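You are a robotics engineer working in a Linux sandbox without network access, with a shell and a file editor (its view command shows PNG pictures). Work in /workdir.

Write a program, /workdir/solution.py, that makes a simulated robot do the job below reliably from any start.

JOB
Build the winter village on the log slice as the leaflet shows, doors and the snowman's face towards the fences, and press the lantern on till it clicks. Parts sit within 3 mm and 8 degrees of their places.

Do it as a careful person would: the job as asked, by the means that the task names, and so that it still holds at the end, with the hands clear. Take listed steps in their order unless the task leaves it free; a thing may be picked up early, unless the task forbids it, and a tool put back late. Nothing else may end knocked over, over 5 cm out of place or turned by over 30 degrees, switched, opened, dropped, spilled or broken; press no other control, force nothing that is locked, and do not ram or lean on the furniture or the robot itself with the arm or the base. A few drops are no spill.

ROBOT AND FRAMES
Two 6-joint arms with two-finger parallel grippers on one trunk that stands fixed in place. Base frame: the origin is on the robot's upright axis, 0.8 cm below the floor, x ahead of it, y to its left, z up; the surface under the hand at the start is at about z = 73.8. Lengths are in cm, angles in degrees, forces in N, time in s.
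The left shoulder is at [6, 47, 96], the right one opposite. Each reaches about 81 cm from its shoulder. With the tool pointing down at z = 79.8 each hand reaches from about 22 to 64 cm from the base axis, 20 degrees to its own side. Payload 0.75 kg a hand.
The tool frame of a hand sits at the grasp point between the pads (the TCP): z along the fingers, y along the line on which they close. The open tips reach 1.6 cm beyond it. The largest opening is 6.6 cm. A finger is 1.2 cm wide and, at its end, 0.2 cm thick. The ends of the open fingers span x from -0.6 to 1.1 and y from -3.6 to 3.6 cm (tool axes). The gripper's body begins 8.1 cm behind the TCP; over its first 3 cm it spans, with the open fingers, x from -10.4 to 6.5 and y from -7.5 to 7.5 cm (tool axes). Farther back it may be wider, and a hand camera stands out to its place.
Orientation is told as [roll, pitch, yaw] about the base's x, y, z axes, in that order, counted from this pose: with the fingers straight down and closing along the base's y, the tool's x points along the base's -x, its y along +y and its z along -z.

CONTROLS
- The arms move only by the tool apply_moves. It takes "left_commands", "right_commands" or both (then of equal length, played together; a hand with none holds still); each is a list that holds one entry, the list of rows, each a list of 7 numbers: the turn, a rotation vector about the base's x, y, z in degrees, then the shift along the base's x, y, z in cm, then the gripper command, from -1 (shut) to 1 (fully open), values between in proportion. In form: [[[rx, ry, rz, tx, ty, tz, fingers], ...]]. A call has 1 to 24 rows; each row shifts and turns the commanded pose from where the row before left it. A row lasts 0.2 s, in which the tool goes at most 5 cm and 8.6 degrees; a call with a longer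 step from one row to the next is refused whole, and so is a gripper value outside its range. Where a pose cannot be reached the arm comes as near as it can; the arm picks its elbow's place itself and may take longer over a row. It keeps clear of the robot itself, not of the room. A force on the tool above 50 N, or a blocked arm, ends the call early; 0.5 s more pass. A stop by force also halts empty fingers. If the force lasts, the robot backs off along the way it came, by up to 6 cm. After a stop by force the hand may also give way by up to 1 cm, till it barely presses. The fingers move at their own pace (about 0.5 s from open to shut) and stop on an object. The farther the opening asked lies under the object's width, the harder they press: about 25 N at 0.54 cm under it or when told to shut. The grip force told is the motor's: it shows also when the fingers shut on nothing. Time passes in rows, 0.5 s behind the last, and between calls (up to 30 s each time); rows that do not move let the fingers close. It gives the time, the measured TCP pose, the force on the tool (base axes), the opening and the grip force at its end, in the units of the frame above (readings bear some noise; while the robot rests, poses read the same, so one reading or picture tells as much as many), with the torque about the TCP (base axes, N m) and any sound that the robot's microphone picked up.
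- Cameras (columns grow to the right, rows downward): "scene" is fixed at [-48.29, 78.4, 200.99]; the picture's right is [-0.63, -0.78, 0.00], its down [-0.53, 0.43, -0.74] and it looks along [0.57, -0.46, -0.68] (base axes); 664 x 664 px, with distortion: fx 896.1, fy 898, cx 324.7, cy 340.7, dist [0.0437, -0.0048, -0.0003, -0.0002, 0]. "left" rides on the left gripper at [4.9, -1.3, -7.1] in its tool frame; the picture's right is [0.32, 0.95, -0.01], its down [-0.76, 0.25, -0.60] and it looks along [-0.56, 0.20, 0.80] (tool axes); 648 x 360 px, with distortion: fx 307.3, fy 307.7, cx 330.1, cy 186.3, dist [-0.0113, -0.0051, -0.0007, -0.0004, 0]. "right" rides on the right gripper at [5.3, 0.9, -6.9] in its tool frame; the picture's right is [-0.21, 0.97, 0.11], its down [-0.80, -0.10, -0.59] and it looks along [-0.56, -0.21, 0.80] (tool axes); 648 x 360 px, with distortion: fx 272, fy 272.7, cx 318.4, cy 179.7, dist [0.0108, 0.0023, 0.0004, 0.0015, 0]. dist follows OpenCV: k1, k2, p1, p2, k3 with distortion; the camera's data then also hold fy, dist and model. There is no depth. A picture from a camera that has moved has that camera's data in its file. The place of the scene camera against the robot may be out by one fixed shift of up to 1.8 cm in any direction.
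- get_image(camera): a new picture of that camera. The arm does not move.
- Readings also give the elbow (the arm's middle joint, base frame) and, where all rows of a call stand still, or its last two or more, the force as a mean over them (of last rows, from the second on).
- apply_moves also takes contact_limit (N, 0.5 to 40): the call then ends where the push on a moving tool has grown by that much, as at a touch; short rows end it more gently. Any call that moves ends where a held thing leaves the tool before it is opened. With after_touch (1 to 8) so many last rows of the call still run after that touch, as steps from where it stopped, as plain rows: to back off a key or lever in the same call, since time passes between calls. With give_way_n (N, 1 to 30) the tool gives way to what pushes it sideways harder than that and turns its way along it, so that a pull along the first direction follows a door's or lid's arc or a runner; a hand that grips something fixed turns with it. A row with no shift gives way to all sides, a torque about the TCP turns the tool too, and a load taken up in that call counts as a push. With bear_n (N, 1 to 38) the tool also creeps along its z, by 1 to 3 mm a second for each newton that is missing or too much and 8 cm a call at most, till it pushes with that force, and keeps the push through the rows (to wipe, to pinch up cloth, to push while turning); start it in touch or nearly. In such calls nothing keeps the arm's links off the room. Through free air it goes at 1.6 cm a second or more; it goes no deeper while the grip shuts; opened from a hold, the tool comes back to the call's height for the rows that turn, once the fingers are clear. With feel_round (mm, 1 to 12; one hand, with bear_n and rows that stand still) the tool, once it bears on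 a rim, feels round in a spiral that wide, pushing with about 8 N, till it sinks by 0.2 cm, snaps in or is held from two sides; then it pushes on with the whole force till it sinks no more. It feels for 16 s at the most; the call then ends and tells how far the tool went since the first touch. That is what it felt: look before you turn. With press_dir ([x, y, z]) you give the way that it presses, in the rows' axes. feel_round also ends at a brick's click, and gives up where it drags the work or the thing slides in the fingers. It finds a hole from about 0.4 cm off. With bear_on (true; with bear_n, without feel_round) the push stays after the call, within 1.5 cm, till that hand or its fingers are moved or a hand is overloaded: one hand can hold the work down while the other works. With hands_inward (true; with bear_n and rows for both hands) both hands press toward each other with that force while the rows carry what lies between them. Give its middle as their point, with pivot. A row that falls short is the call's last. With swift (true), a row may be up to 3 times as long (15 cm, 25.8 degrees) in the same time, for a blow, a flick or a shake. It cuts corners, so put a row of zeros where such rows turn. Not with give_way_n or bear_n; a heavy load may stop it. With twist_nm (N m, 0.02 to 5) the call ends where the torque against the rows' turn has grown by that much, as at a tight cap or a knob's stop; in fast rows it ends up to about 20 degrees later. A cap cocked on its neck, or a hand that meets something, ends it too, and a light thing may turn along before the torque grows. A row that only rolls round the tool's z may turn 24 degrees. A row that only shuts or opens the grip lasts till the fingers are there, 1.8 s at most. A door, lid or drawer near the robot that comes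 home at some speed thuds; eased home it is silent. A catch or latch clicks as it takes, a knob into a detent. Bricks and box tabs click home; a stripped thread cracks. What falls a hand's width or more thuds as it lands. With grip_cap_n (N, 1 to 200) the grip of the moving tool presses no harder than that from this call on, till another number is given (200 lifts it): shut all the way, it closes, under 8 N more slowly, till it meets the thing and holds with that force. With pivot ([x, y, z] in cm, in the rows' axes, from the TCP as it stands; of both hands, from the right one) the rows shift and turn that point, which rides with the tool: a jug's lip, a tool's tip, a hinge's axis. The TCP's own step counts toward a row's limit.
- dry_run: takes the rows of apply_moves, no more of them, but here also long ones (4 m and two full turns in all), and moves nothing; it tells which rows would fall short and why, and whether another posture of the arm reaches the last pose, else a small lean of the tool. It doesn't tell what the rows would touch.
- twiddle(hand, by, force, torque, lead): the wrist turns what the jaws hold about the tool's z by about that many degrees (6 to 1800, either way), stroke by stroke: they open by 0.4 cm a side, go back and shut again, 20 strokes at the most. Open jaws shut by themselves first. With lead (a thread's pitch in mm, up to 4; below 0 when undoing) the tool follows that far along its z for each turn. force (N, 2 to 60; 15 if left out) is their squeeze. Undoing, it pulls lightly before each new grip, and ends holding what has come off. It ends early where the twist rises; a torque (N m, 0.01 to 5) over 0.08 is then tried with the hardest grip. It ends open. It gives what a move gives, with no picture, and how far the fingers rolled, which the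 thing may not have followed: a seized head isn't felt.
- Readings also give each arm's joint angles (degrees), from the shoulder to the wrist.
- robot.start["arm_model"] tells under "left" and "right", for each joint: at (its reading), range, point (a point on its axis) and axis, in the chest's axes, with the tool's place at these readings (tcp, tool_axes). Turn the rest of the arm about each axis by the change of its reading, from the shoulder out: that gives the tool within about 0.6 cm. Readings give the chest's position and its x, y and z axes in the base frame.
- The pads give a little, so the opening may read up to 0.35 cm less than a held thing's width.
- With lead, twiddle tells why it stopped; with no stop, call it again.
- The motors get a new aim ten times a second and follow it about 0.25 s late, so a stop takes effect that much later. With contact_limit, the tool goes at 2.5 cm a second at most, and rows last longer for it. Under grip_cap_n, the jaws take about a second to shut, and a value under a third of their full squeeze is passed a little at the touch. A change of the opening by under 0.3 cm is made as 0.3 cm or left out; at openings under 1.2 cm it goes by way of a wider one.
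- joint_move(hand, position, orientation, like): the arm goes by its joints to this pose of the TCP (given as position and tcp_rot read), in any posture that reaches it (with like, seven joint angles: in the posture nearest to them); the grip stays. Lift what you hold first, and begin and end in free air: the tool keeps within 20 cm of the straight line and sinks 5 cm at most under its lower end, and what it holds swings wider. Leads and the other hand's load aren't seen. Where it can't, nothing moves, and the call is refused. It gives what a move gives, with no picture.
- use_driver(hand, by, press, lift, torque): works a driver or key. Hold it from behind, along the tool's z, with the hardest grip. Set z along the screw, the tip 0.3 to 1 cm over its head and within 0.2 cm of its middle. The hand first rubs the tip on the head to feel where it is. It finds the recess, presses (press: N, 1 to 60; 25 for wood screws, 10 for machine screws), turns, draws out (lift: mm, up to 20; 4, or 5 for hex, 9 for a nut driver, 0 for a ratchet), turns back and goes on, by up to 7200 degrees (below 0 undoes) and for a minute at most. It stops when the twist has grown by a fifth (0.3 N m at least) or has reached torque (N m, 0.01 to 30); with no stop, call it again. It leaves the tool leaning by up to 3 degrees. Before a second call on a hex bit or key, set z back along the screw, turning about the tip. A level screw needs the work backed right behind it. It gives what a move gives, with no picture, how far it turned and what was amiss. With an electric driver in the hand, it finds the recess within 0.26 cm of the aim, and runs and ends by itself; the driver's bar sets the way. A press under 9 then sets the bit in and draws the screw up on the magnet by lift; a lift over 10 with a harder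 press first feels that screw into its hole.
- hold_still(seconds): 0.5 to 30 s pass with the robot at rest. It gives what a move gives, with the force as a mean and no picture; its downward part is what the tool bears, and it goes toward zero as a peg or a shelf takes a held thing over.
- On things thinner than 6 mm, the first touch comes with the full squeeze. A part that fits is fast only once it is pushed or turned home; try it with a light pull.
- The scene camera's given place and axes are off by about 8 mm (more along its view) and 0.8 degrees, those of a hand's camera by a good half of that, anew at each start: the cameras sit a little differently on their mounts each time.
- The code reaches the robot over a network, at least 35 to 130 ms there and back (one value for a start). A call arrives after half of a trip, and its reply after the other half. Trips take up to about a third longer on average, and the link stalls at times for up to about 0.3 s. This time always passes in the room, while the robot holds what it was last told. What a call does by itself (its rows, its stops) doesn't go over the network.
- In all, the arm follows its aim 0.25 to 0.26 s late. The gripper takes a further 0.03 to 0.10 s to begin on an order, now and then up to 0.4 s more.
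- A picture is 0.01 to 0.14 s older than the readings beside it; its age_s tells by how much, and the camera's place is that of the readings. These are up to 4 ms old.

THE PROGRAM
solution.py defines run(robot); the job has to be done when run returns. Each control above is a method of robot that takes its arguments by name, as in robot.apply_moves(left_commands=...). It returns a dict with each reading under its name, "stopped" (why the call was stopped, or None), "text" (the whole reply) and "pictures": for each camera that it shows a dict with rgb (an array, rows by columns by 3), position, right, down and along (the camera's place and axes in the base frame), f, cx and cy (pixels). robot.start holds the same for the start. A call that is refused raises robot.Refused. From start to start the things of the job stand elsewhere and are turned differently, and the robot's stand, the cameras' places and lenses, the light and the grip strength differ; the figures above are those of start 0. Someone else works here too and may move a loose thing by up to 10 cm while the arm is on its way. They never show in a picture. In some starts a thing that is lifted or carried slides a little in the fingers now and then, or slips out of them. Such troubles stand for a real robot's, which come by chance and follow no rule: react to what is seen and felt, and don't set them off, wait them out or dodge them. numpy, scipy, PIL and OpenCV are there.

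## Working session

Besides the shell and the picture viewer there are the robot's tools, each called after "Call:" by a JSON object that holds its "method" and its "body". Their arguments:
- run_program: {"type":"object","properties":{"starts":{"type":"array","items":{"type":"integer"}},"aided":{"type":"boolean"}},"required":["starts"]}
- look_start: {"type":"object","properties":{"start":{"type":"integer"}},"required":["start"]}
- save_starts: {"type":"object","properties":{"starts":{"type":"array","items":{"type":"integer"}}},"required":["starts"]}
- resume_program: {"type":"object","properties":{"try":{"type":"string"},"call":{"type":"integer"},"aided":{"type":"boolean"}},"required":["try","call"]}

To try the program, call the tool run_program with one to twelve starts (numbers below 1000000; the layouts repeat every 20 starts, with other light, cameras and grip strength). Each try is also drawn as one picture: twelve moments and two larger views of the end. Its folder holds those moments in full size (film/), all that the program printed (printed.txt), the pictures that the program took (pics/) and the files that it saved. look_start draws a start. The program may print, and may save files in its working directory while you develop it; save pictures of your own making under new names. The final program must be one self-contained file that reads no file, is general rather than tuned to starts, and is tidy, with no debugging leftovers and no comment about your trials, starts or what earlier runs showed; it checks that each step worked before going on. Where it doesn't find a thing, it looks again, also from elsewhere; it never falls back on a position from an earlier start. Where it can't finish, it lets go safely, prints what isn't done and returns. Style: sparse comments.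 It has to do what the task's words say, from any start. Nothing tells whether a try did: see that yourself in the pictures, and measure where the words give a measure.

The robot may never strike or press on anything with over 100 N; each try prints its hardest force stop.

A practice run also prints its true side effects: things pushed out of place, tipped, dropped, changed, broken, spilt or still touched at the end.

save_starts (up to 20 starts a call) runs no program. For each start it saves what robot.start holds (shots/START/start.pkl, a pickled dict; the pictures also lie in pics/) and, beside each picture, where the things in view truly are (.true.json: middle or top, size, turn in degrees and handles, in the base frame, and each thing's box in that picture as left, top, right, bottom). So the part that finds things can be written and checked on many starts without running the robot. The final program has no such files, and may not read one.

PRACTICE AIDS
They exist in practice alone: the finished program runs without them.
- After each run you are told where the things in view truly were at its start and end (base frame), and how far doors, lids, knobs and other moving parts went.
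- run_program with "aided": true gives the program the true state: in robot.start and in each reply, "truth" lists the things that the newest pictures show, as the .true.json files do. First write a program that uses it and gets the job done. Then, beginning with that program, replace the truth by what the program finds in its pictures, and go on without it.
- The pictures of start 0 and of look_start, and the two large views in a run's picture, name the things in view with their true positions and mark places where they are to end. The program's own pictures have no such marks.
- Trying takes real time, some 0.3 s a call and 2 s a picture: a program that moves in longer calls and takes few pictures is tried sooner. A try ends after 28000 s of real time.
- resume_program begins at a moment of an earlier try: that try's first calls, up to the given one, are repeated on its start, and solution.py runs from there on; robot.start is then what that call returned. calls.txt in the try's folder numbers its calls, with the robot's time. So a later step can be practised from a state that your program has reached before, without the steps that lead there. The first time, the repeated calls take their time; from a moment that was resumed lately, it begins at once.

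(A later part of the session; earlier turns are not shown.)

```bash
cd /workdir && dev/nt 015_start59 643 835 | grep -v "slice 0" | cut -c1-140; dev/nt 015_start51 580 640 | grep -v "slice 0" | cut -c1-260
```

```text
 643 track spruce met 0.76 judge 2.09 [ 0.07 0.75 -0.07 -0.38 -0.32 0.73]
 643 sits spruce [333.84 -53.06 -14.79] tilt 0.73 turned 3.58
 643 PLAN spruce left cost 9.38 grip 0 lean 35.00 
 646 track spruce met 0.77 judge 2.35 [-0.08 -0.23 -2.26 -1.26 1.49 -0.5 ]
 648 track spruce met 0.71 judge 2.23 [-0.29 -0.13 -1.62 0.36 -0.32 -0.96]
 650 track spruce met 0.66 judge 0.88 [-0.29 -0.05 -1.54 0.76 -0.94 -0.77]
 651 gripped 2.48 miss [ 0.92 -0.22 -0.89] [ 0.67 -0.1 -0.19]
 654 hold met 0.76 slid 0.79 w 2.48 [ 0.15 -2.11 -0.07 -1.08 0.33 -0.01] [-0.32 -2.08 0.24 -0.53 0.03 -0.49]
 656 hold met 0.40 slid 0.65 w 2.34 [ 0.57 0.49 -0.7 -0.84 -0.06 -0.05] [ -0.97 -16.59 0.38 -6.02 0.22 -2.93]
 656 SLID
 658 hold met 0.32 slid 0.38 w 2.27 [-0.59 0.6 0.31 -0.02 -0.12 -0.01] [ 1.14 -0.57 -0.45 -1.13 -0.34 -6.08]
 660 hold met 0.38 slid 0.38 w 2.23 [-0.52 -1.43 0.27 0.41 -0.18 0.13] [-2.07 -4.25 0.39 0.32 -0.13 -2.54]
 661 at mouth [ 2.76 -3.21 4.43] [ 2.4 -1.98 4.75] way [0.07 1. ] [-0.36 0.07 -0.57]
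 662 slid in [2.77 1.37 0.86] [-3.3 -3.2 20.8]
 664 hold met 0.14 slid 0.24 w 2.16 [-0.05 -0.2 0.03 0.04 -0. 0.02] [ -1.35 -15.1 0.09 -5.45 0.24 -5.31]
 666 hold met 0.30 slid 0.48 w 2.16 [-0.27 1.36 0.14 -0.23 -0.76 -0.11] [ 0.52 4.35 -0.07 3.82 0.01 3.84]
 666 SLID
 668 hold met 0.22 slid 0.44 w 2.16 [-0. 0.26 0.04 -0.2 0.28 -0.02] [ 0.42 -2.9 0.21 -1.31 1.38 -0.69]
 669 at mouth [-1.48 -1.02 3.96] [-0.4 -0.81 3.03] way [ 1. -0.07] [-0.17 0.28 -0.05]
 670 slid in [ 3.81 0.3 -2.39] [-8.2 8.3 4.5]
 671 pushed [ 4.22 0.8 -2.4 ] [ 0.1 -1.3 6.9]
 672 down [3.69 1.01 4.21] [ 4.1 -8.1 1.1]
 673 wiggled [ 4.2 3.13 -4.11] [-0.4 -0.5 -0.5]
 674 hold met 0.06 slid 0.26 w 2.20 [ 0.15 0.11 -0.1 -0.04 0.12 -0.01] [ 0.44 5.22 -0.14 -5.7 0.18 -8.45]
 676 hold met 0.32 slid 0.40 w 2.16 [-0.49 -0.17 0.3 -0.04 -0.27 0.05] [-1.52 5.08 0.87 2.4 0.09 0.6 ]
 678 hold met 0.24 slid 0.36 w 2.16 [-0.16 0.15 0.12 -0. 0.42 0.02] [-0.22 4.85 0.17 4.12 0.52 3.36]
 680 hold met 0.31 slid 0.40 w 2.16 [-0.12 0.04 0.05 -0.14 -0.24 0. ] [-0.57 -4.55 0.18 -0.22 -1.44 -3.83]
 680 at mouth [-0.61 -0.87 4.44] [-0.61 -0.87 4.44] way [-1. 0.07] [0.12 0.26 0.12]
 681 slid in [-1.25 0.18 -1.79] [-0.2 -1.6 7. ]
 682 pushed [-1.12 0.14 -2.1 ] [-6.7 5.5 6.6]
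 683 wiggled [-0.24 -0.12 -2.09] [ 1.1 1. -5.8]
 685 hold met 0.29 slid 0.27 w 2.16 [-0.4 -0.29 0.21 -0.04 -0.14 0.04] [-0.6 -0.13 0.13 -0.42 -0.11 0.38]
 687 hold met 0.24 slid 0.27 w 2.16 [-0.16 -0.12 0.13 -0.11 -0.08 0.02] [ -0.14 -10.75 0.09 -4.78 -0.13 -2.75]
 689 hold met 0.30 slid 0.28 w 2.16 [-0.38 -0. 0.22 -0.03 -0.39 0.01] [ 1.14 5.28 -0.79 -6.3 -0.5 -7.8 ]
 690 at mouth [ 1.35 -0.37 4.68] [1.03 0.43 4.08] way [-0.07 -1. ] [-0.08 0.09 -0.02]
 691 slid in [ 0.72 -2.68 -4. ] [-1. -0.4 4. ]
 692 down [ 2.39 -1.17 1.74] [-12.3 10.7 9.7]
 693 wiggled [ 3.12 1.85 -6.35] [ 1.6 -2.7 -1.4]
 694 hold met 0.03 slid 0.28 w 2.20 [ 0.02 -0. -0.01 -0. 0.01 -0. ] [ 0.4 -2.02 -0.15 -1.19 -0.08 -4.28]
 694 RESULT spruce attempt 3
 696 SAYS heard: thud, thud
 700 track spruce met 0.34 judge 0.00 [-1.85 1.04 -1.61 -3.4 3.59 -2.69]
 711 search spruce 16 1.25 (array([44. , 17.18, 78.81]), np.float64(0.0776181575976769))
 711 refit 0.54 0.61 [-17.73 -15.02 -3.11 0.74 -0.39 -10.4 ] 1.47
 711 refit 0.33 0.41 [-10.11 -12.94 17.34 6.24 -4.67 -9.49] 0.00
 722 search spruce 4 0.57 (array([50.08, 20.76, 78.68]), np.float64(0.07276338613580192))
 722 refit 0.29 0.37 [ -9.91 25.07 -6.09 -2.24 -5.34 -18.31] 0.58
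 722 refit 0.51 0.53 [-2.1 -6.88 0.61 0.29 -0.9 -5.68] 1.32
 722 sits spruce [ -7.24 21.25 -10.35] tilt 85.37 turned 7.01
 728 PLAN spruce left cost 21.59 grip 0 lean -85.00 rest
 730 track spruce met 0.44 judge 0.21 [ 0.01 -0.02 0.54 1.28 -0.75 -0.06]
 742 search spruce 16 1.56 (array([44.05, 17.18, 78.75]), np.float64(0.07778158258027243))
 742 refit 0.54 0.58 [ -0.81 -11.63 0.26 0.21 -0.78 -10.07] 1.33
 742 refit 0.56 0.58 [ 0.61 -2.25 1.27 0.39 -0.99 -1.74] 1.39
 753 search spruce 4 1.45 (array([43.95, 16.84, 78.82]), np.float64(0.07782030402703806))
 753 refit 0.49 0.57 [-19.98 -10.11 -5.05 0.06 2.08 -4.59] 1.60
 753 refit 0.52 0.53 [-5.68 -6.28 3.64 -0.28 -5.08 -5.42] 1.45
 753 sits spruce [ -6.8 22.16 -11.39] tilt 79.83 turned 2.31
 759 PLAN spruce left cost 29.70 grip 1 lean -80.00 rest
 761 track spruce met 0.60 judge 0.96 [ 0.02 -0.1 -0.15 -0.52 -0.23 0.05]
 763 track spruce met 0.65 judge 0.82 [ 0.03 -0.16 1.07 0.79 -0.31 0.14]
 765 track spruce met 0.67 judge 0.90 [ 0.01 -0.05 -0.2 1.23 0.38 -0.29]
 767 gripped 2.23 miss [ 1.36 1.04 -1.45] [-0.69 0.18 -0.12]
 770 hold met 0.72 slid 0.83 w 2.23 [-0.02 1.66 0.29 -0.09 -0.14 0.15] [-0.23 1.63 -0.23 0.03 0.12 0.36]
 772 hold met 0.74 slid 0.82 w 2.23 [ 0.02 2.42 -0.04 -0.29 -0.06 0.28] [ 0.01 -0.77 -0.13 -2.01 0.41 2.06]
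 774 hold met 0.67 slid 0.81 w 2.23 [ 0.01 0.75 0.09 -0.32 -0.15 0.13] [ 0.02 0.74 -0.11 -2.53 0.53 2.74]
 776 touched 0.30 [-8.4 6. 8.1]
 782 track spruce met 0.70 judge 2.05 [ 2.3 0.05 1.25 -0.47 -1.81 -0.86]
 782 sits spruce [-95.78 -48.1 -34.61] tilt 84.15 turned 1.51
 782 PLAN spruce left cost 15.27 grip 0 lean -35.00 rest
 785 track spruce met 0.71 judge 1.71 [-0.15 0.09 -0.02 0.87 0.43 -0.2 ]
 787 track spruce met 0.71 judge 1.43 [ 0. 0. -0.02 2.11 1.36 -0.03]
 789 track spruce met 0.48 judge 0.76 [-0.06 0.04 0.14 -0.32 -0.24 -0.26]
 791 gripped 2.66 miss [-1.26 0.16 -2.68] [-1.67 0.76 -0.88]
 794 hold met 0.69 slid 0.67 w 2.66 [ 0.31 -0.24 0.35 0.03 0.19 0.03] [0.07 7.32 0.02 2.73 0.24 2.5 ]
 796 hold met 0.67 slid 0.68 w 2.66 [ 0.17 0.32 0.2 -0.08 0.11 0.04] [ 0.48 -0.71 0.36 -4.41 0.05 5.32]
 798 hold met 0.57 slid 0.67 w 2.66 [ 0.02 -0.41 0.03 -0.01 0.02 0.08] [-0.01 1.01 -0.01 -1.59 0.09 2.3 ]
 800 touched -0.00 [-11.7 6.5 11. ]
 806 track spruce met 0.79 judge 2.51 [ 0.43 -0.39 -1.31 -0.45 -1.3 -2.65]
 806 sits spruce [-90.83 -50.41 -15.58] tilt 0.47 turned 3.79
 806 PLAN spruce left cost 1.02 grip 0 lean 0.00 
 808 track spruce met 0.65 judge 1.97 [ 0.01 0.08 0.14 0.17 -0.24 -0.06]
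 810 track spruce met 0.81 judge 2.15 [ 0.01 0.2 0.47 -0.23 0.33 0.09]
 812 track spruce met 0.85 judge 1.84 [-0.15 0.12 -0.15 0.02 -0.13 0.09]
 813 gripped 2.45 miss [ 1.77 0.61 -0.46] [ 1.42 0.63 -0.31]
 816 hold met 0.77 slid 0.80 w 2.45 [-0.07 -0.22 0.06 -0.08 0.29 -0.03] [-0.17 -0.32 0.1 0.03 0.02 -0.17]
 818 hold met 0.81 slid 0.79 w 2.45 [-0.13 0.07 0.02 -0.08 0.2 0. ] [ 0.06 0.79 -0.11 -0.28 0.08 0.9 ]
 820 hold met 0.72 slid 0.71 w 2.45 [-0.02 0.22 -0.02 0. 0.21 -0.01] [-0.07 0.25 -0.08 -0.05 0.06 0.22]
 822 hold met 0.74 slid 0.74 w 2.45 [ 0.35 0.48 0.01 0.02 0.07 -0.02] [ 0.07 0.68 -0.04 -0.44 0.11 1.22]
 822 at mouth [-0.59 -0.21 4.97] [-0.59 -0.21 4.97] way [0.04 1. ] [ 0.48 0.06 -0.15]
 823 slid in [-0.94 2.73 -4.94] [ 0.8 -0.6 4.4]
 824 down [-0.69 2.97 0.56] [12. -7.8 -1.5]
 825 hold met 0.60 slid 0.63 w 2.45 [ 0.58 0.23 0.02 -0.17 0.05 -0.04] [ 0.04 -3.37 0.01 -1.81 0.05 -0.76]
 825 RESULT spruce attempt 0
 831 track spruce met 0.75 judge 1.99 [-0.78 -1.54 0.5 -2.2 -1.32 0.72]
 831 sits spruce [ 0.09 -0.12 0.99] tilt 1.61 turned 0.70
 831 PLAN spruce left cost inf grip 0 lean -5.00 
 831 UNFINISHED no hand can bring the spruce to its place
 580 track fir met 0.75 judge 1.63 [ 0.55 0.15 0.88 0.57 -0.3 -0.46]
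 580 sits fir [-0.12 1.01 -0.65] tilt 0.47 turned 1.04
 580 PLAN spruce left cost 1.49 grip 0 lean 5.00 
 584 track spruce met 0.68 judge 1.73 [ 0.15 -0.03 0.47 -0.01 -0.13 -0.05]
 585 SAYS left hand out of reach, approached as far as the arm can: row 4 (row 4: the arm would meet the robot's body; short by 0.7 cm and 0.0 degrees)
 586 track spruce met 0.69 judge 1.49 [ 0.07 -0.07 -0.05 0.1 -0.13 -0.07]
 587 SAYS left hand out of reach, approached as far as the arm can: row 2 (row 2: the arm would meet the robot's body; short by 0.9 cm and 0.0 degrees)
 588 track spruce met 0.70 judge 1.47 [ 0.03 -0.06 -0.2 -0.1 0.09 -0.1 ]
 589 SAYS left hand out of reach, approached as far as the arm can: row 3 (row 3: the arm would meet the robot's body; short by 1.0 cm and 0.0 degrees)
 590 gripped 1.11 miss [ 0.19 -0.84 -37.59] [ 1.83 -0.26 -37.56]
 602 search spruce 16 2.29 (array([23.3 , 40.44, 73.79]), np.float64(0.999996954070541))
 602 refit 0.70 0.72 [ 1.12 -0.12 5.14 0.07 0.42 0.39] 2.55
 602 refit 0.72 0.72 [ 0.23 0.01 4.82 -0.02 0.08 -0.08] 2.52
 602 sits spruce [-166.03 -169.85 -16.25] tilt 0.17 turned 7.09
 602 PLAN spruce left cost 1.42 grip 0 lean 15.00 
 605 track spruce met 0.72 judge 1.86 [ 0.17 -0.05 -0.25 0.21 0.24 -0.04]
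 607 track spruce met 0.83 judge 1.59 [-0.02 -0.09 0.49 -0.28 -0.03 -0.03]
 609 track spruce met 0.79 judge 1.90 [-0.14 0.14 -0.19 -0.28 -0.04 -0.08]
 610 gripped 2.46 miss [-0.26 0.42 -0.33] [-0.57 0.46 -0.04]
 613 hold met 0.82 slid 0.76 w 2.46 [ 0.64 -0.25 -0.32 -0.17 0.15 -0.01] [ 0.32 -0.27 -0.37 0.07 -0.08 -0.42]
 616 hold met 0.71 slid 0.72 w 2.46 [ 0.21 -0.24 -0.25 -0.21 0.17 0.07] [ 0.24 0.43 -0.09 -0.22 0.05 0.91]
 618 hold met 0.70 slid 0.69 w 2.46 [-0.1 -0.23 -0.08 -0.16 0.27 -0. ] [-0.17 -0.2 -0.27 0.07 0.01 -0.33]
 620 hold met 0.64 slid 0.62 w 2.46 [ 0.13 -0.24 -0.09 -0.16 0.19 -0.02] [-0.06 -0.82 -0.21 0.33 -0.21 -1.49]
 620 at mouth [-0.23 0.32 4.7 ] [-0.23 0.32 4.7 ] way [0.03 1. ] [-0.1 -0.21 -0.18]
 621 slid in [-1.22 0.72 -5.55] [-8.5 5.1 3.2]
 622 down [-0.78 1.37 -0.56] [ 8.1 -7. -4.5]
 623 hold met 0.57 slid 0.65 w 2.45 [ 0.03 0.09 0.1 0.06 0.31 -0.16] [-0.2 -1.04 0.2 -0.11 0. -0.92]
 623 RESULT spruce attempt 0
 629 track spruce met 0.77 judge 2.10 [ 0.32 -1.48 -0.4 -0.99 -1.1 1.48]
 629 sits spruce [ 0.64 -0.48 1.17] tilt 0.95 turned 0.61
 629 PLAN spruce right cost 0.08 grip 0 lean 0.00 
 632 track spruce met 0.57 judge 1.47 [ 0.05 0.03 -0.14 -0.23 -0.59 -0.05]
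 634 track spruce met 0.74 judge 1.54 [ 0.05 0.08 -0.04 0.47 0.73 0.02]
 636 track spruce met 0.83 judge 2.13 [-0.05 0.05 0.2 -0.12 -0.12 0.06]
 637 gripped 2.52 miss [-0.11 0.6 -1.09] [-0.03 0.02 -0.58]
 640 hold met 0.85 slid 0.84 w 2.52 [ 0.36 -0.24 -0.03 -0.29 0.08 0.01] [ 0.08 0.01 0.01 -0.06 -0.02 0.18]
```

```bash
cd /workdir && wc -l dev/src/*.py && cat dev/src/45_site.py dev/src/55_plan.py
```

```text
  104 dev/src/10_geom.py
   87 dev/src/20_shapes.py
   64 dev/src/25_parts.py
  254 dev/src/30_vision.py
  156 dev/src/35_find.py
  204 dev/src/40_arm.py
  341 dev/src/45_site.py
  201 dev/src/50_survey.py
  154 dev/src/55_plan.py
  266 dev/src/60_handle.py
  109 dev/src/70_job.py
 1940 total


# ---------------------------------------------------------------- the work place

def hand_points(width):
    """Points on the underside of a hand, in the tool's frame."""
    shares = np.r_[0, .07, .15, .25:1.01:.125][:, None, None]
    tip = (FINGER_TIP[:4] + shares * (FINGER_TIP[4:] - FINGER_TIP[:4])).reshape(-1, 2, 3)
    finger = np.concatenate([*tip, tip.mean(1), FINGER_ROOT]) + [0, width / 2, 0]
    return np.concatenate([finger, finger * [1, -1, 1],
                           grid(np.linspace(-3.3, 3.5, 4), np.linspace(-7.8, 7.8, 9), [-7.7]),
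                           grid([-3.3, 3.5], np.linspace(-7.8, 7.8, 9), [-12.5]),
                           grid([3.5, 6.8], [-2.7, -.9, .9, 2.7], [-5.3, -8.5]),
                           grid(np.linspace(-12.8, -5, 5), [-2.8, -.9, .9, 2.8], [-9.5]),
                           grid([-12.8], [-2.8, 0, 2.8], [-13, -17]),
                           grid([-4, 4], [-3.3, 0, 3.3], [-15, -18, -21, -24])])


class Relief:
    """A map of the heights of things, each given by its corners."""
    CELL, CORNER = 0.2, np.array([0, -80])

    def __init__(self, hulls):
        heights = np.zeros((800, 500), np.float32)
        for corners in sorted(hulls, key=lambda corners: corners[:, 2].max()):
            outline = cv2.convexHull(np.int32(np.rint((corners[:, :2] - self.CORNER) / self.CELL)))
            cv2.fillConvexPoly(heights, outline, float(corners[:, 2].max()))
        self.maps = {0: heights}

    def height(self, points, margin=0):
        """The greatest height within margin of each point."""
        cells = round(margin / self.CELL)
        if cells not in self.maps:
            self.maps[cells] = cv2.dilate(self.maps[0], cv2.getStructuringElement(cv2.MORPH_ELLIPSE, (2 * cells + 1,) * 2))
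        return sample(self.maps[cells], (points[..., :2] - self.CORNER) / self.CELL, cv2.INTER_NEAREST)

    def gap(self, points, margin):
        return np.min(points[..., 2] - self.height(points, margin), -1)


ROUND = 24
LEANS = np.arange(-175, 181, 5) * DEG
TIP = np.array([0.43, 0, 1.6])


def grip(height, width, yaw=0, bite=0.0, span=0.0, cost=0.0):
    """A hold at a height on a part's axis; the fingertips reach bite beyond it and must clear span."""
    grasps = tool_pose(height * UP, yaw * DEG, LEANS) @ shift(bite * UP - TIP)
    return grasps, width, max(span, width), cost


class Kind:
    """How a sort of part is recognised, held and joined.

    turns: how often its outline repeats round its axis; joint: size and depth of what fits together;
    mark: two points on the door or nose, the distance to its surroundings, the colours that set it off.
    """

    def __init__(self, turns, joint, *grips, mark=None, sure=0.24, bristly=False):
        self.turns = turn(2, np.arange(turns) * 2 * np.pi / turns)
        self.round, self.bristly = turns == ROUND, bristly
        self.joint, self.depth, self.mark, self.sure = np.array(joint[:2]), joint[2], mark, sure
        grasps, self.widths, self.spans, self.costs = map(np.array, zip(*grips))
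        self.grasps = self.turns[:, None, None] @ grasps


def door(x, y):
    return [x, y, .9], [x, y, 1.7], .85, [-1, 0, 0]


NOSE = [0, -1.35, 1.45], [0, -1.7, 1.45], .55, [1, 0, -1]
KINDS = {
    'cottage': Kind(2, (4.2, 3.2, .8), grip(2.3, 3.2), grip(2.3, 4.2, 90, cost=.3), grip(3, 3.2, cost=1.5), grip(3, 4.2, 90, cost=2),
                    mark=door(.82, -1.62)),
    'blue roof': Kind(2, (3, 1.6, .7), grip(.55, 4.4, bite=.15), grip(.9, 5.6, 90)),
    'brown roof': Kind(2, (2.2, 1.2, .7), grip(.55, 4, bite=.15, cost=1.5), grip(.9, 4.8, 90)),
    'spire': Kind(ROUND, (1, 1, .7), grip(.65, 2.9, bite=.2)),
    'tower': Kind(4, (2.8, 2.8, .8), grip(4, 2.8), grip(6.3, 2.8, cost=1), mark=door(0, -1.42)),
    'church': Kind(2, (5, 3.6, .8), grip(2.5, 3.6), grip(2.5, 5, 90, cost=.5), grip(3.5, 3.6, cost=1.5), grip(3.5, 5, 90, cost=2),
                   mark=door(0, -1.82)),
    'snowman body': Kind(ROUND, (2.6, 2.6, .8), grip(2.37, 3.4, bite=.7)),
    'snowman head': Kind(ROUND, (.8, .8, .7), grip(1.4, 2.4, bite=.6), mark=NOSE),
    'fence': Kind(2, (5.6, 1.4, .8), grip(3, .6, bite=.6, span=1.4), grip(3, 5.6, 90, bite=.3, cost=2)),
    'spruce': Kind(ROUND, (2.4, 2.4, .8), grip(3, 2.6, bite=1.2, span=3.1), grip(1.6, 2.4, span=3.1, cost=4),
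                   sure=.14, bristly=True),
    'fir': Kind(ROUND, (3, 3, .8), grip(3.2, 3.55, bite=1, span=4), grip(5.1, 2.75, span=3, cost=4),
                sure=.14, bristly=True),
    'lamp post': Kind(ROUND, (2.1, 2.1, .8), grip(2.6, 1.2, span=1.6), grip(4, 1.2, span=1.6, cost=1), sure=.17),
    'lantern': Kind(ROUND, (.6, .6, .78), grip(.85, 1.6, bite=.25, span=1.9)),
    'hat': Kind(ROUND, (.6, .6, .59), grip(1.05, 1.6, bite=.25, span=1.8)),
}
KINDS['lamp'] = KINDS['lamp post']


class Part:
    """A part of the kit.

    faint: it was missed in a picture without having moved; dislike: extra cost of the grasps already tried.
    """

    def __init__(self, name, pose):
        self.name, self.pose, self.faint, self.dislike = name, pose, False, 0

    @property
    def shape(self):
        return SHAPES[self.name]

    @property
    def kind(self):
        return KINDS[self.name]

    @property
    def middle(self):
        return carried(self.pose, self.shape.middle[None])[0]

    @property
    def top(self):
        return carried(self.pose, self.shape.corners)[:, 2].max()

    def hulls(self):
        return [carried(self.pose, solid.corners) for solid in self.shape.solids]

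    def tiers(self):
        """The part as a stack of slabs, each as wide as all above it."""
        points = carried(self.pose, np.r_[self.shape.corners, self.shape.skin])
        levels = np.linspace(points[:, 2].min(), self.top, 9)
        return [np.minimum(points[points[:, 2] >= low], [np.inf, np.inf, high]) for low, high in zip(levels, levels[1:])]

    def overlaps(self, other):
        points = carried(inverse(other.pose) @ self.pose, self.shape.skin[:200])
        return np.mean(other.shape.distance(points) < 0.15) > 0.4


class Place:
    """Where a part belongs: on the slice or on the part in another place.

    side is the way along the slice's x on which a neighbour stands close.
    """

    def __init__(self, name, offset, base=None, side=0):
        self.name, self.offset, self.base, self.side, self.part = name, shift(offset), base, side, None

    def pose(self, S):
        return (self.base.pose(S) if self.base else S) @ self.offset

    def seat(self, S):
        """Like pose, but right over the part below as it stands."""
        T = self.pose(S)
        if self.base:
            T[:2, 3] = (self.base.part.pose @ self.offset)[:2, 3]
        return T


def leaflet():
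    """The places in the leaflet's order."""
    tower, church, cottage, *fences = ([x, y, RECESS] for x, y, _, _ in RECESSES)
    *trees, post, body = ([x, y, RECESS] for x, y, _ in BORES)
    cottage, church, tower = Place('cottage', cottage), Place('church', church, side=-1), Place('tower', tower, side=1)
    body, post = Place('snowman body', body), Place('lamp post', post)
    head = Place('snowman head', 4 * UP, body)
    return [*(Place('fence', spot) for spot in fences), cottage, church, tower,
            Place('brown roof', 3.8 * UP, cottage), Place('blue roof', 4.4 * UP, church, side=-1), Place('spire', 8.5 * UP, tower),
            body, head, Place('hat', 2.48 * UP, head), post, Place('lantern', 5.82 * UP, post),
            *(Place(name, spot) for name, spot in zip(['fir', 'fir', 'spruce', 'spruce'], trees))]


class Site:
    """The arms and what is known of the things on the table."""

    def __init__(self, robot):
        self.robot = robot
        self.arms = [Arm(robot, name) for name in ('left', 'right')]
        self.places, self.parts, self.busy = leaflet(), [], None
        self.home = self.post_hole = None
        scene = View(robot.start['pictures']['scene'])
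        S = fit_slice([scene], search_slice(scene, 76.8), firmness(1, 10, 3, .5), [5, 3, 2, 2])[0]
        self.slice = shift(S[:3, 3]) @ turn(2, heading(S))
        self.mat = find_mat([scene], self.slice)

    @property
    def clicked(self):
        return any(arm.clicked for arm in self.arms)

    def ground(self):
        long, wide = MAT_HALF
        return [grid([0, 100], [-80, 80], [self.slice[2, 3] + TABLE]),
                carried(self.mat, grid([-long, long], [-wide, wide], [0])),
                carried(self.slice, SLICE_POINTS * [1.045, 1.055, 1])]

    def relief(self, *without):
        """All that a hand must stay clear of; the leaflet rises behind the mat."""
        long, wide = MAT_HALF
        hulls = self.ground() + [grid([0, 18], [-80, 80], [87])]
        hulls += [carried(self.mat, grid([-80, 80], [wide + behind, 90], [1.7 * behind - 2])) for behind in range(2, 18)]
        if len(self.parts) < len(self.places):
            hulls.append(carried(self.mat, grid([-long - 6, long + 6], [-wide - 6, wide], [9.5])))
        return Relief(hulls + [tier for part in self.parts if part not in without for tier in part.tiers()])

    def focused(self, views, part):
        """The views without the things that stand before a part, and without what is under ground.

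        Bristles have an outline only in a coarse picture, so each view of a tree is split in two.
        """
        floor, found = Relief(self.ground()).height(part.middle[None])[0] - 0.15, []
        for view in views:
            eye = view.pose[:3, 3]
            view = view.without([hull for other in self.parts if other is not part for hull in other.hulls()
                                 if length(hull.mean(0) - eye) < length(part.middle - eye)])
            view.floor = floor
            if part.kind.bristly:
                found.append(view.coarsened(np.clip(0.11 * view.focal[0] / length(part.middle - eye), 1, 6)))
                view = view.without([carried(part.pose, part.shape.solids[1].corners * [1.1, 1.1, 1])])
            found.append(view)
        return found

    def loose(self):
        return [part for part in self.parts if all(part is not place.part for place in self.places)]

    def bears(self, part):
        """Whether a part is over the slice."""
        return length(carried(inverse(self.slice), part.middle[None])[0, :2] / [16.5, 12]) < 1

    def move_slice(self, S):
        for part in self.parts:
            if self.bears(part) and all(part is not arm.load for arm in self.arms):
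                part.pose = S @ inverse(self.slice) @ part.pose
        self.slice = S

    def track_slice(self, views):
        """Follows small shifts of the slice. Gives the share of its edges that are met."""
        if not views:
            return 0
        views = [view.without([hull for part in self.parts for hull in part.hulls()]) for view in views]
        level = shift([*self.slice[:2, 3], self.mat[2, 3] - MAT]) @ turn(2, heading(self.slice))
        S, _, met = max((fit_slice(views, level, firmness(.1, 1, .2, .06), reaches)
                         for reaches in ([4, 3, 2, 2], [12, 8, 5, 3, 2, 2])), key=lambda found: found[2])
        note('   slice %.2f' % met, change(self.slice, S) / ([DEG] * 3 + [.1] * 3))
        if met >= SLICE_SEEN:
            self.move_slice(S)
        return met

    def travel(self, arm, goal):
        """Goes up, across and down to goal. The other arm makes way first."""
        if self.busy not in (None, arm):
            self.park(self.busy)
        self.busy = arm
        relief, points = self.relief(arm.load), hand_points(max(arm.width, arm.opening))
        if arm.load:
            points = np.r_[points, carried(arm.hold, arm.load.shape.skin[:150])]
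        for _ in range(3):
            arm.unlock()
            start = arm.tool
            for level in min(start[2, 3], goal[2, 3]) + np.arange(0, 30):
                a, b = (raised(T, max(level - T[2, 3], 0)) for T in (start, goal))
                across = arm.sweep(a, b)
                if relief.gap(carried(arm.tool_at(across), points), 2.4).min() > 1.5:
                    break
            if arm.follow(np.r_[arm.line(start, a), across, arm.line(b, goal)]) or arm.load and not arm.still_holds():
                return
            arm.go(raised(arm.tool, 4))
        raise Unfinished(f'the {arm.name} arm is held up')

    def park(self, arm):
        self.travel(arm, tool_pose(arm.shoulder + [24, 3 * np.sign(arm.shoulder[1]), 8], 0, 0))
        self.busy = None

    def viewpoint(self, arm, target, distance, yaw, lean):
        """The free pose nearest to the wish from which the camera has target beside the fingers."""
        wish = [distance, arm.bearing(target) + yaw * DEG * np.sign(arm.shoulder[1]), lean * DEG]
        options = wish + grid(np.arange(-4, 17, 2), np.arange(-60, 61, 15) * DEG, np.arange(-30, 46, 5) * DEG)
        poses = tool_pose(np.zeros(3), options[:, 1], options[:, 2])
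        ahead = carried(arm.mount(), options[:, :1] * unit(np.array([0, -0.3, 1])))
        poses[:, :3, 3] = target - carried(poses, ahead[:, None])[:, 0]
        poses = poses[np.argsort(length((options - wish) / [4, 25 * DEG, 10 * DEG]) + arm.tightness(poses))]
        poses = poses[arm.reaches(poses) & (poses[:, 0, 3] > 21)]
        poses = poses[self.relief().gap(carried(poses, hand_points(WIDEST)), 2.4) > 2]
        return poses[0] if len(poses) else None

    def look_at(self, arm, target, *wish):
        pose = self.viewpoint(arm, target, *wish)
        if pose is None:
            return None
        arm.opening = WIDEST
        self.travel(arm, pose)
        return arm.look()


# ---------------------------------------------------------------- calibration

def fit_mount(arm):
    """Finds where the camera sits on the hand from how it sees the fingers."""
    views = []
    for opening in (4, WIDEST):
        arm.set_fingers(opening)
        view = arm.look()
        view.pose, view.clear = arm.given_mount, view.frame
        views.append(view)
    fits = [fit(views, finger_edges, shift(-ahead * arm.given_mount[:3, 2]), firmness(1, 1, .8, .8),
                [30, 20, 10, 6, 4, 2, 2], np.eye(4), PALENESS) for ahead in (-1, 0, 1, 1.8)]
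    arm.fitted_mount = inverse(max(fits, key=lambda found: found[2])[0]) @ arm.given_mount


def solve_errors(site, sights):
    """The arms' errors and the slice's pose that agree best with all sightings of the slice."""
    spread = np.r_[ERROR_SPREAD, ERROR_SPREAD, 1e-4, 1e-4, .1, 3, 3, 3]

    def residuals(x):
        out = [x / spread]
        for arm, errors in zip(site.arms, x[:-6].reshape(2, -1)):
            if sights[arm]:
                q, seen, weight = map(np.array, zip(*sights[arm]))
                miss = change(nudged(site.slice, x[-6:]), arm.tool_at(q, errors) @ arm.mount(errors) @ seen)
                out.append((weight @ miss[..., None]).ravel())
        return np.concatenate(out)

    x = least_squares(residuals, np.r_[site.arms[0].errors, site.arms[1].errors, np.zeros(6)], spread, 3)
    site.arms[0].errors, site.arms[1].errors = x[:-6].reshape(2, -1)
    S = nudged(site.slice, x[-6:] * [0, 0, 1, 1, 1, 1])
    site.slice, site.mat = S, S @ inverse(site.slice) @ site.mat


def calibrate(site):
    wishes = [(30, 0, 0), (28, 45, -10), (24, 100, 0), (26, 140, -10), (24, 40, 30),
              (24, 0, 35), (24, -45, 20), (26, -100, -5), (22, -20, -15)]
    sights = {arm: [] for arm in site.arms}
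    site.park(site.arms[1])
    for arm in site.arms:
        site.travel(arm, site.viewpoint(arm, site.slice[:3, 3], *wishes[0]))
        fit_mount(arm)
        for wish in wishes:
            view = site.look_at(arm, site.slice[:3, 3], *wish)
            if view is None:
                continue
            S, information, met = find_slice(view, site.slice)
            if met > 0.55:
                weight = np.linalg.inv(np.linalg.inv(information) + np.linalg.inv(firmness(.08, .08, .04, .04)))
                sights[arm].append((view.q, inverse(view.pose) @ S, np.linalg.cholesky(weight).T))
                solve_errors(site, sights)
        note(arm.name, len(sights[arm]), arm.errors[:6] / DEG, site.slice[:3, 3], heading(site.slice) / DEG)
        if len(sights[arm]) < 4:
            raise Unfinished('the log slice was not seen well enough')


# ---------------------------------------------------------------- planning

@functools.cache
def own_costs(name):
    """Cost of each grasp of a part as such; the hand must not meet the part anywhere else."""
    shape, kind = SHAPES[name], KINDS[name]
    costs = np.zeros(kind.grasps.shape[:3]) + kind.costs[:, None]
    for hold, width in enumerate(kind.widths):
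        points = hand_points(width)
        distance = shape.distance(carried(kind.grasps[0, hold], points)) - np.where(points[:, 2] < -5, 0.4, -0.15)
        costs[:, hold, distance.min(-1) < 0] = 0 if name == 'snowman head' else np.inf
    if name == 'snowman head':
        beside_nose = abs(kind.turns[:, 0, 0])
        costs += np.where(beside_nose > 0.75, np.inf, 2 * beside_nose ** 2)[:, None, None]
    return costs


def grasp_costs(arm, relief, name, pose):
    """Cost of each grasp by which an arm might hold a part at a pose: by turn, grip and lean."""
    kind = KINDS[name]
    tools = pose @ kind.grasps
    slant = np.arccos(np.clip(-tools[..., 2, 2], -1, 1))
    costs = own_costs(name) + (slant / (22 * DEG)) ** 2 + 3 * np.maximum(tools[..., 2, 0], 0)
    costs += 30 * np.maximum(abs(tools[..., 2, 1]) - 0.14, 0)
    costs[(slant > 72 * DEG) | (abs(tools[..., 2, 1]) > 0.5)] = np.inf
    for hold, span in enumerate(kind.spans):
        usable = np.isfinite(costs[:, hold])
        T = tools[:, hold][usable]
        usable[usable] = arm.reaches(T) & arm.reaches(raised(T, 7))
        costs[:, hold][~usable] = np.inf
        T = tools[:, hold][usable]
        hand = hand_points(min(span + 1.4, WIDEST))
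        points = carried(T, hand)
        sight = carried(T, np.linspace(TIP, arm.mount()[:3, 3], 9)[2:])
        costs[:, hold][usable] += (np.where(relief.gap(points, 0.2) < 0.03, np.inf, 0) + arm.tightness(T)
                                   + 3 * (relief.gap(points, 0.6) < 0.03) + 12 * (relief.gap(points[:, hand[:, 2] < -1], 0.6) < 0.1)
                                   + (relief.gap(points, 1.4) < 0.03) + 2 * (relief.gap(sight, 0.6) < 0))
    return costs


def entries(arm, place, pose):
    """The ways in which a part may slide into its place, each with the tilt that makes a corner catch."""
    kind = KINDS[place.name]
    outward = unit((pose[:3, 3] - arm.shoulder) @ pose[:3, :2])
    if kind.round:
        ways = turn(2, np.array([30, -60, 120, -150]) * DEG)[:, :2, :2] @ outward
        tilts = ways * 4 * DEG * (place.base is None)
    else:
        ways = grid([place.side] if place.side else [-1, 1], [-1, 1])
        ways = ways[np.argsort(-ways @ outward)]
        tilts = ways * np.clip(0.15 / kind.joint, 3 * DEG, 6 * DEG) * (-1 if place.base else 1)
    return [(np.r_[way, 0], np.r_[-tilt[1], tilt[0], 0]) for way, tilt in zip(ways, tilts)]


def entry_costs(arm, relief, place, S):
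    """Cost of each grasp for each of the entries."""
    pose, depth = place.pose(S), KINDS[place.name].depth
    tilted = [grasp_costs(arm, relief, place.name, pose @ motion([*tilt, 0, 0, depth])) + 0.7 * rank
              for rank, (_, tilt) in enumerate(entries(arm, place, pose))]
    return (grasp_costs(arm, relief, place.name, pose) + tilted) / 2


def free_spots(site, relief, part, place):
    """Level spots, clear of other things, on the way from a part to its place."""
    spots = carried(site.mat, grid(np.arange(-35, 35.1, 0.5), np.arange(-13, 13.1, 0.5), [0]))
    spots[:, 2] = Relief(site.ground()).height(spots)
    edges = Relief(list(carried(site.slice, SLICE_POINTS)[:, None]) + [site.post_hole])
    room = np.sum([relief.height(spots, margin) < spots[:, 2] + 0.1 for margin in (3.8, 5, 6.4)], 0)
    free = (room > 0) & (edges.height(spots, 2.2) == 0)
    detour = length(spots - part.middle) + length(spots - place.pose(site.slice)[:3, 3]) - 8 * room
    return spots[free][peaks(spots[free], -detour[free], 7, 7)]


Move = collections.namedtuple('Move', 'cost arm grasp grip turned rest entries alike')


def plan(site, part, place):
    """The first move of the cheapest way to its place; where need be, the part rests in between."""
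    kind, relief = part.kind, site.relief(part)

    def costs_at(pose):
        return np.array([grasp_costs(arm, relief, part.name, pose) for arm in site.arms])

    def best_turn(costs):
        return costs if kind.mark else costs.min(-3, keepdims=True)

    start = costs_at(part.pose)
    by_entry = np.array([entry_costs(arm, relief, place, site.slice) for arm in site.arms])
    stops, costs, onward = [None], [by_entry.min(1) + part.dislike], np.zeros(1)
    upright = part.pose[2, 2] > 0.9
    if not upright or np.min(start + best_turn(costs[0])) > 9:
        attitudes = np.concatenate([turn(2, np.arange(0, 360 if kind.mark else 360 / len(kind.turns), 30) * DEG)]
                                   + [headings[::2] for headings in rests(part.name)[1:] if not upright])
        stops += [shift(spot) @ attitude for spot in free_spots(site, relief, part, place) for attitude in attitudes]
        costs += [costs_at(pose) for pose in stops[1:]]
        ends = best_turn(np.array(costs)).reshape(len(stops), -1)
        lying = 15 * np.array([pose[2, 2] < 0.9 for pose in [part.pose, *stops[1:]]])
        onward = np.r_[lying[0], np.full(len(stops) - 1, np.inf)]
        for _ in range(3):
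            by_rest = np.min((ends + onward[:, None])[1:], 0, initial=np.inf)
            onward[1:] = 5 + np.min(ends[1:] + np.minimum(by_rest, ends[0] + lying[1:, None]), 1)
    totals = start + best_turn(np.array(costs)) + onward[:, None, None, None, None]
    stop, arm, side, hold, lean = np.unravel_index(totals.argmin(), totals.shape)
    last = side if kind.mark else costs[stop][arm, :, hold, lean].argmin()
    ways, ranks = entries(site.arms[arm], place, place.pose(site.slice)), by_entry[arm, :, last, hold, lean]
    ways = [ways[index] for index in np.argsort(ranks) if ranks[index] < ranks.min() + 8]
    alike = np.zeros_like(start)
    alike[arm, :, hold] = abs(LEANS - LEANS[lean]) < 12 * DEG
    return Move(totals.min(), site.arms[arm], kind.grasps[side, hold, lean], hold, kind.turns[last - side], stops[stop], ways, alike)


def next_move(site, place):
    """The loose part that is easiest to bring to a place, or is in the way there, and the first move with it."""
    return min(((part, plan(site, part, place)) for part in site.loose() if part.name == place.name),
               key=lambda option: option[1].cost - 100 * site.bears(option[0]))


def hardship(site, S):
    """How much too hard the rest of the job would be, were the slice at S."""
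    trial, total = copy.copy(site), 0
    trial.parts, trial.places = [copy.copy(part) for part in site.parts], leaflet()
    trial.move_slice(S)
    for place, real in zip(trial.places, site.places):
        if real.part:
            place.part = trial.parts[site.parts.index(real.part)]
        else:
            place.part, move = next_move(trial, place)
            place.part.pose = place.pose(S)
            total += np.clip(move.cost, 9, 40) - 9
    return total


def best_drag(site):
    """Where to start and end a drag of the slice that is worth while, or None. The slice stays near its home."""
    bores = [place for place in site.places if place.name in ('snowman body', 'lamp post') and not place.part]
    now = hardship(site, site.slice) if bores and not site.clicked else 0
    if now < 8:
        return None
    beside = Relief([hull for part in site.loose() if not site.bears(part) for hull in part.hulls()])
    best = (now - 6, None)
    for place, angle in itertools.product(bores, np.arange(120, 241, 30) * DEG):
        bore = place.pose(site.slice)[:3, 3] + 0.15 * UP
        step = (site.home[:3, 3] + 3.9 * turn(2, angle)[:3, 0] - site.slice[:3, 3]) * [1, 1, 0]
        lever = bore - site.slice[:3, 3]
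        spin = np.cross(lever, step)[2] / 9.5 ** 2
        S = nudged(site.slice, [0, 0, spin, *step])
        if abs(wrap(heading(S) - heading(site.home))) < 20 * DEG and not beside.height(carried(S, SLICE_POINTS), 1.4).any():
            pull = place.pose(S)[:3, 3] + 0.15 * UP - bore
            slack = KINDS[place.name].joint[0] / 2 - 0.6
            best = min(best, (hardship(site, S), [bore, bore + pull + slack * unit(pull)]), key=lambda option: option[0])
    note('  hardship', now, best)
    return best[1]
```

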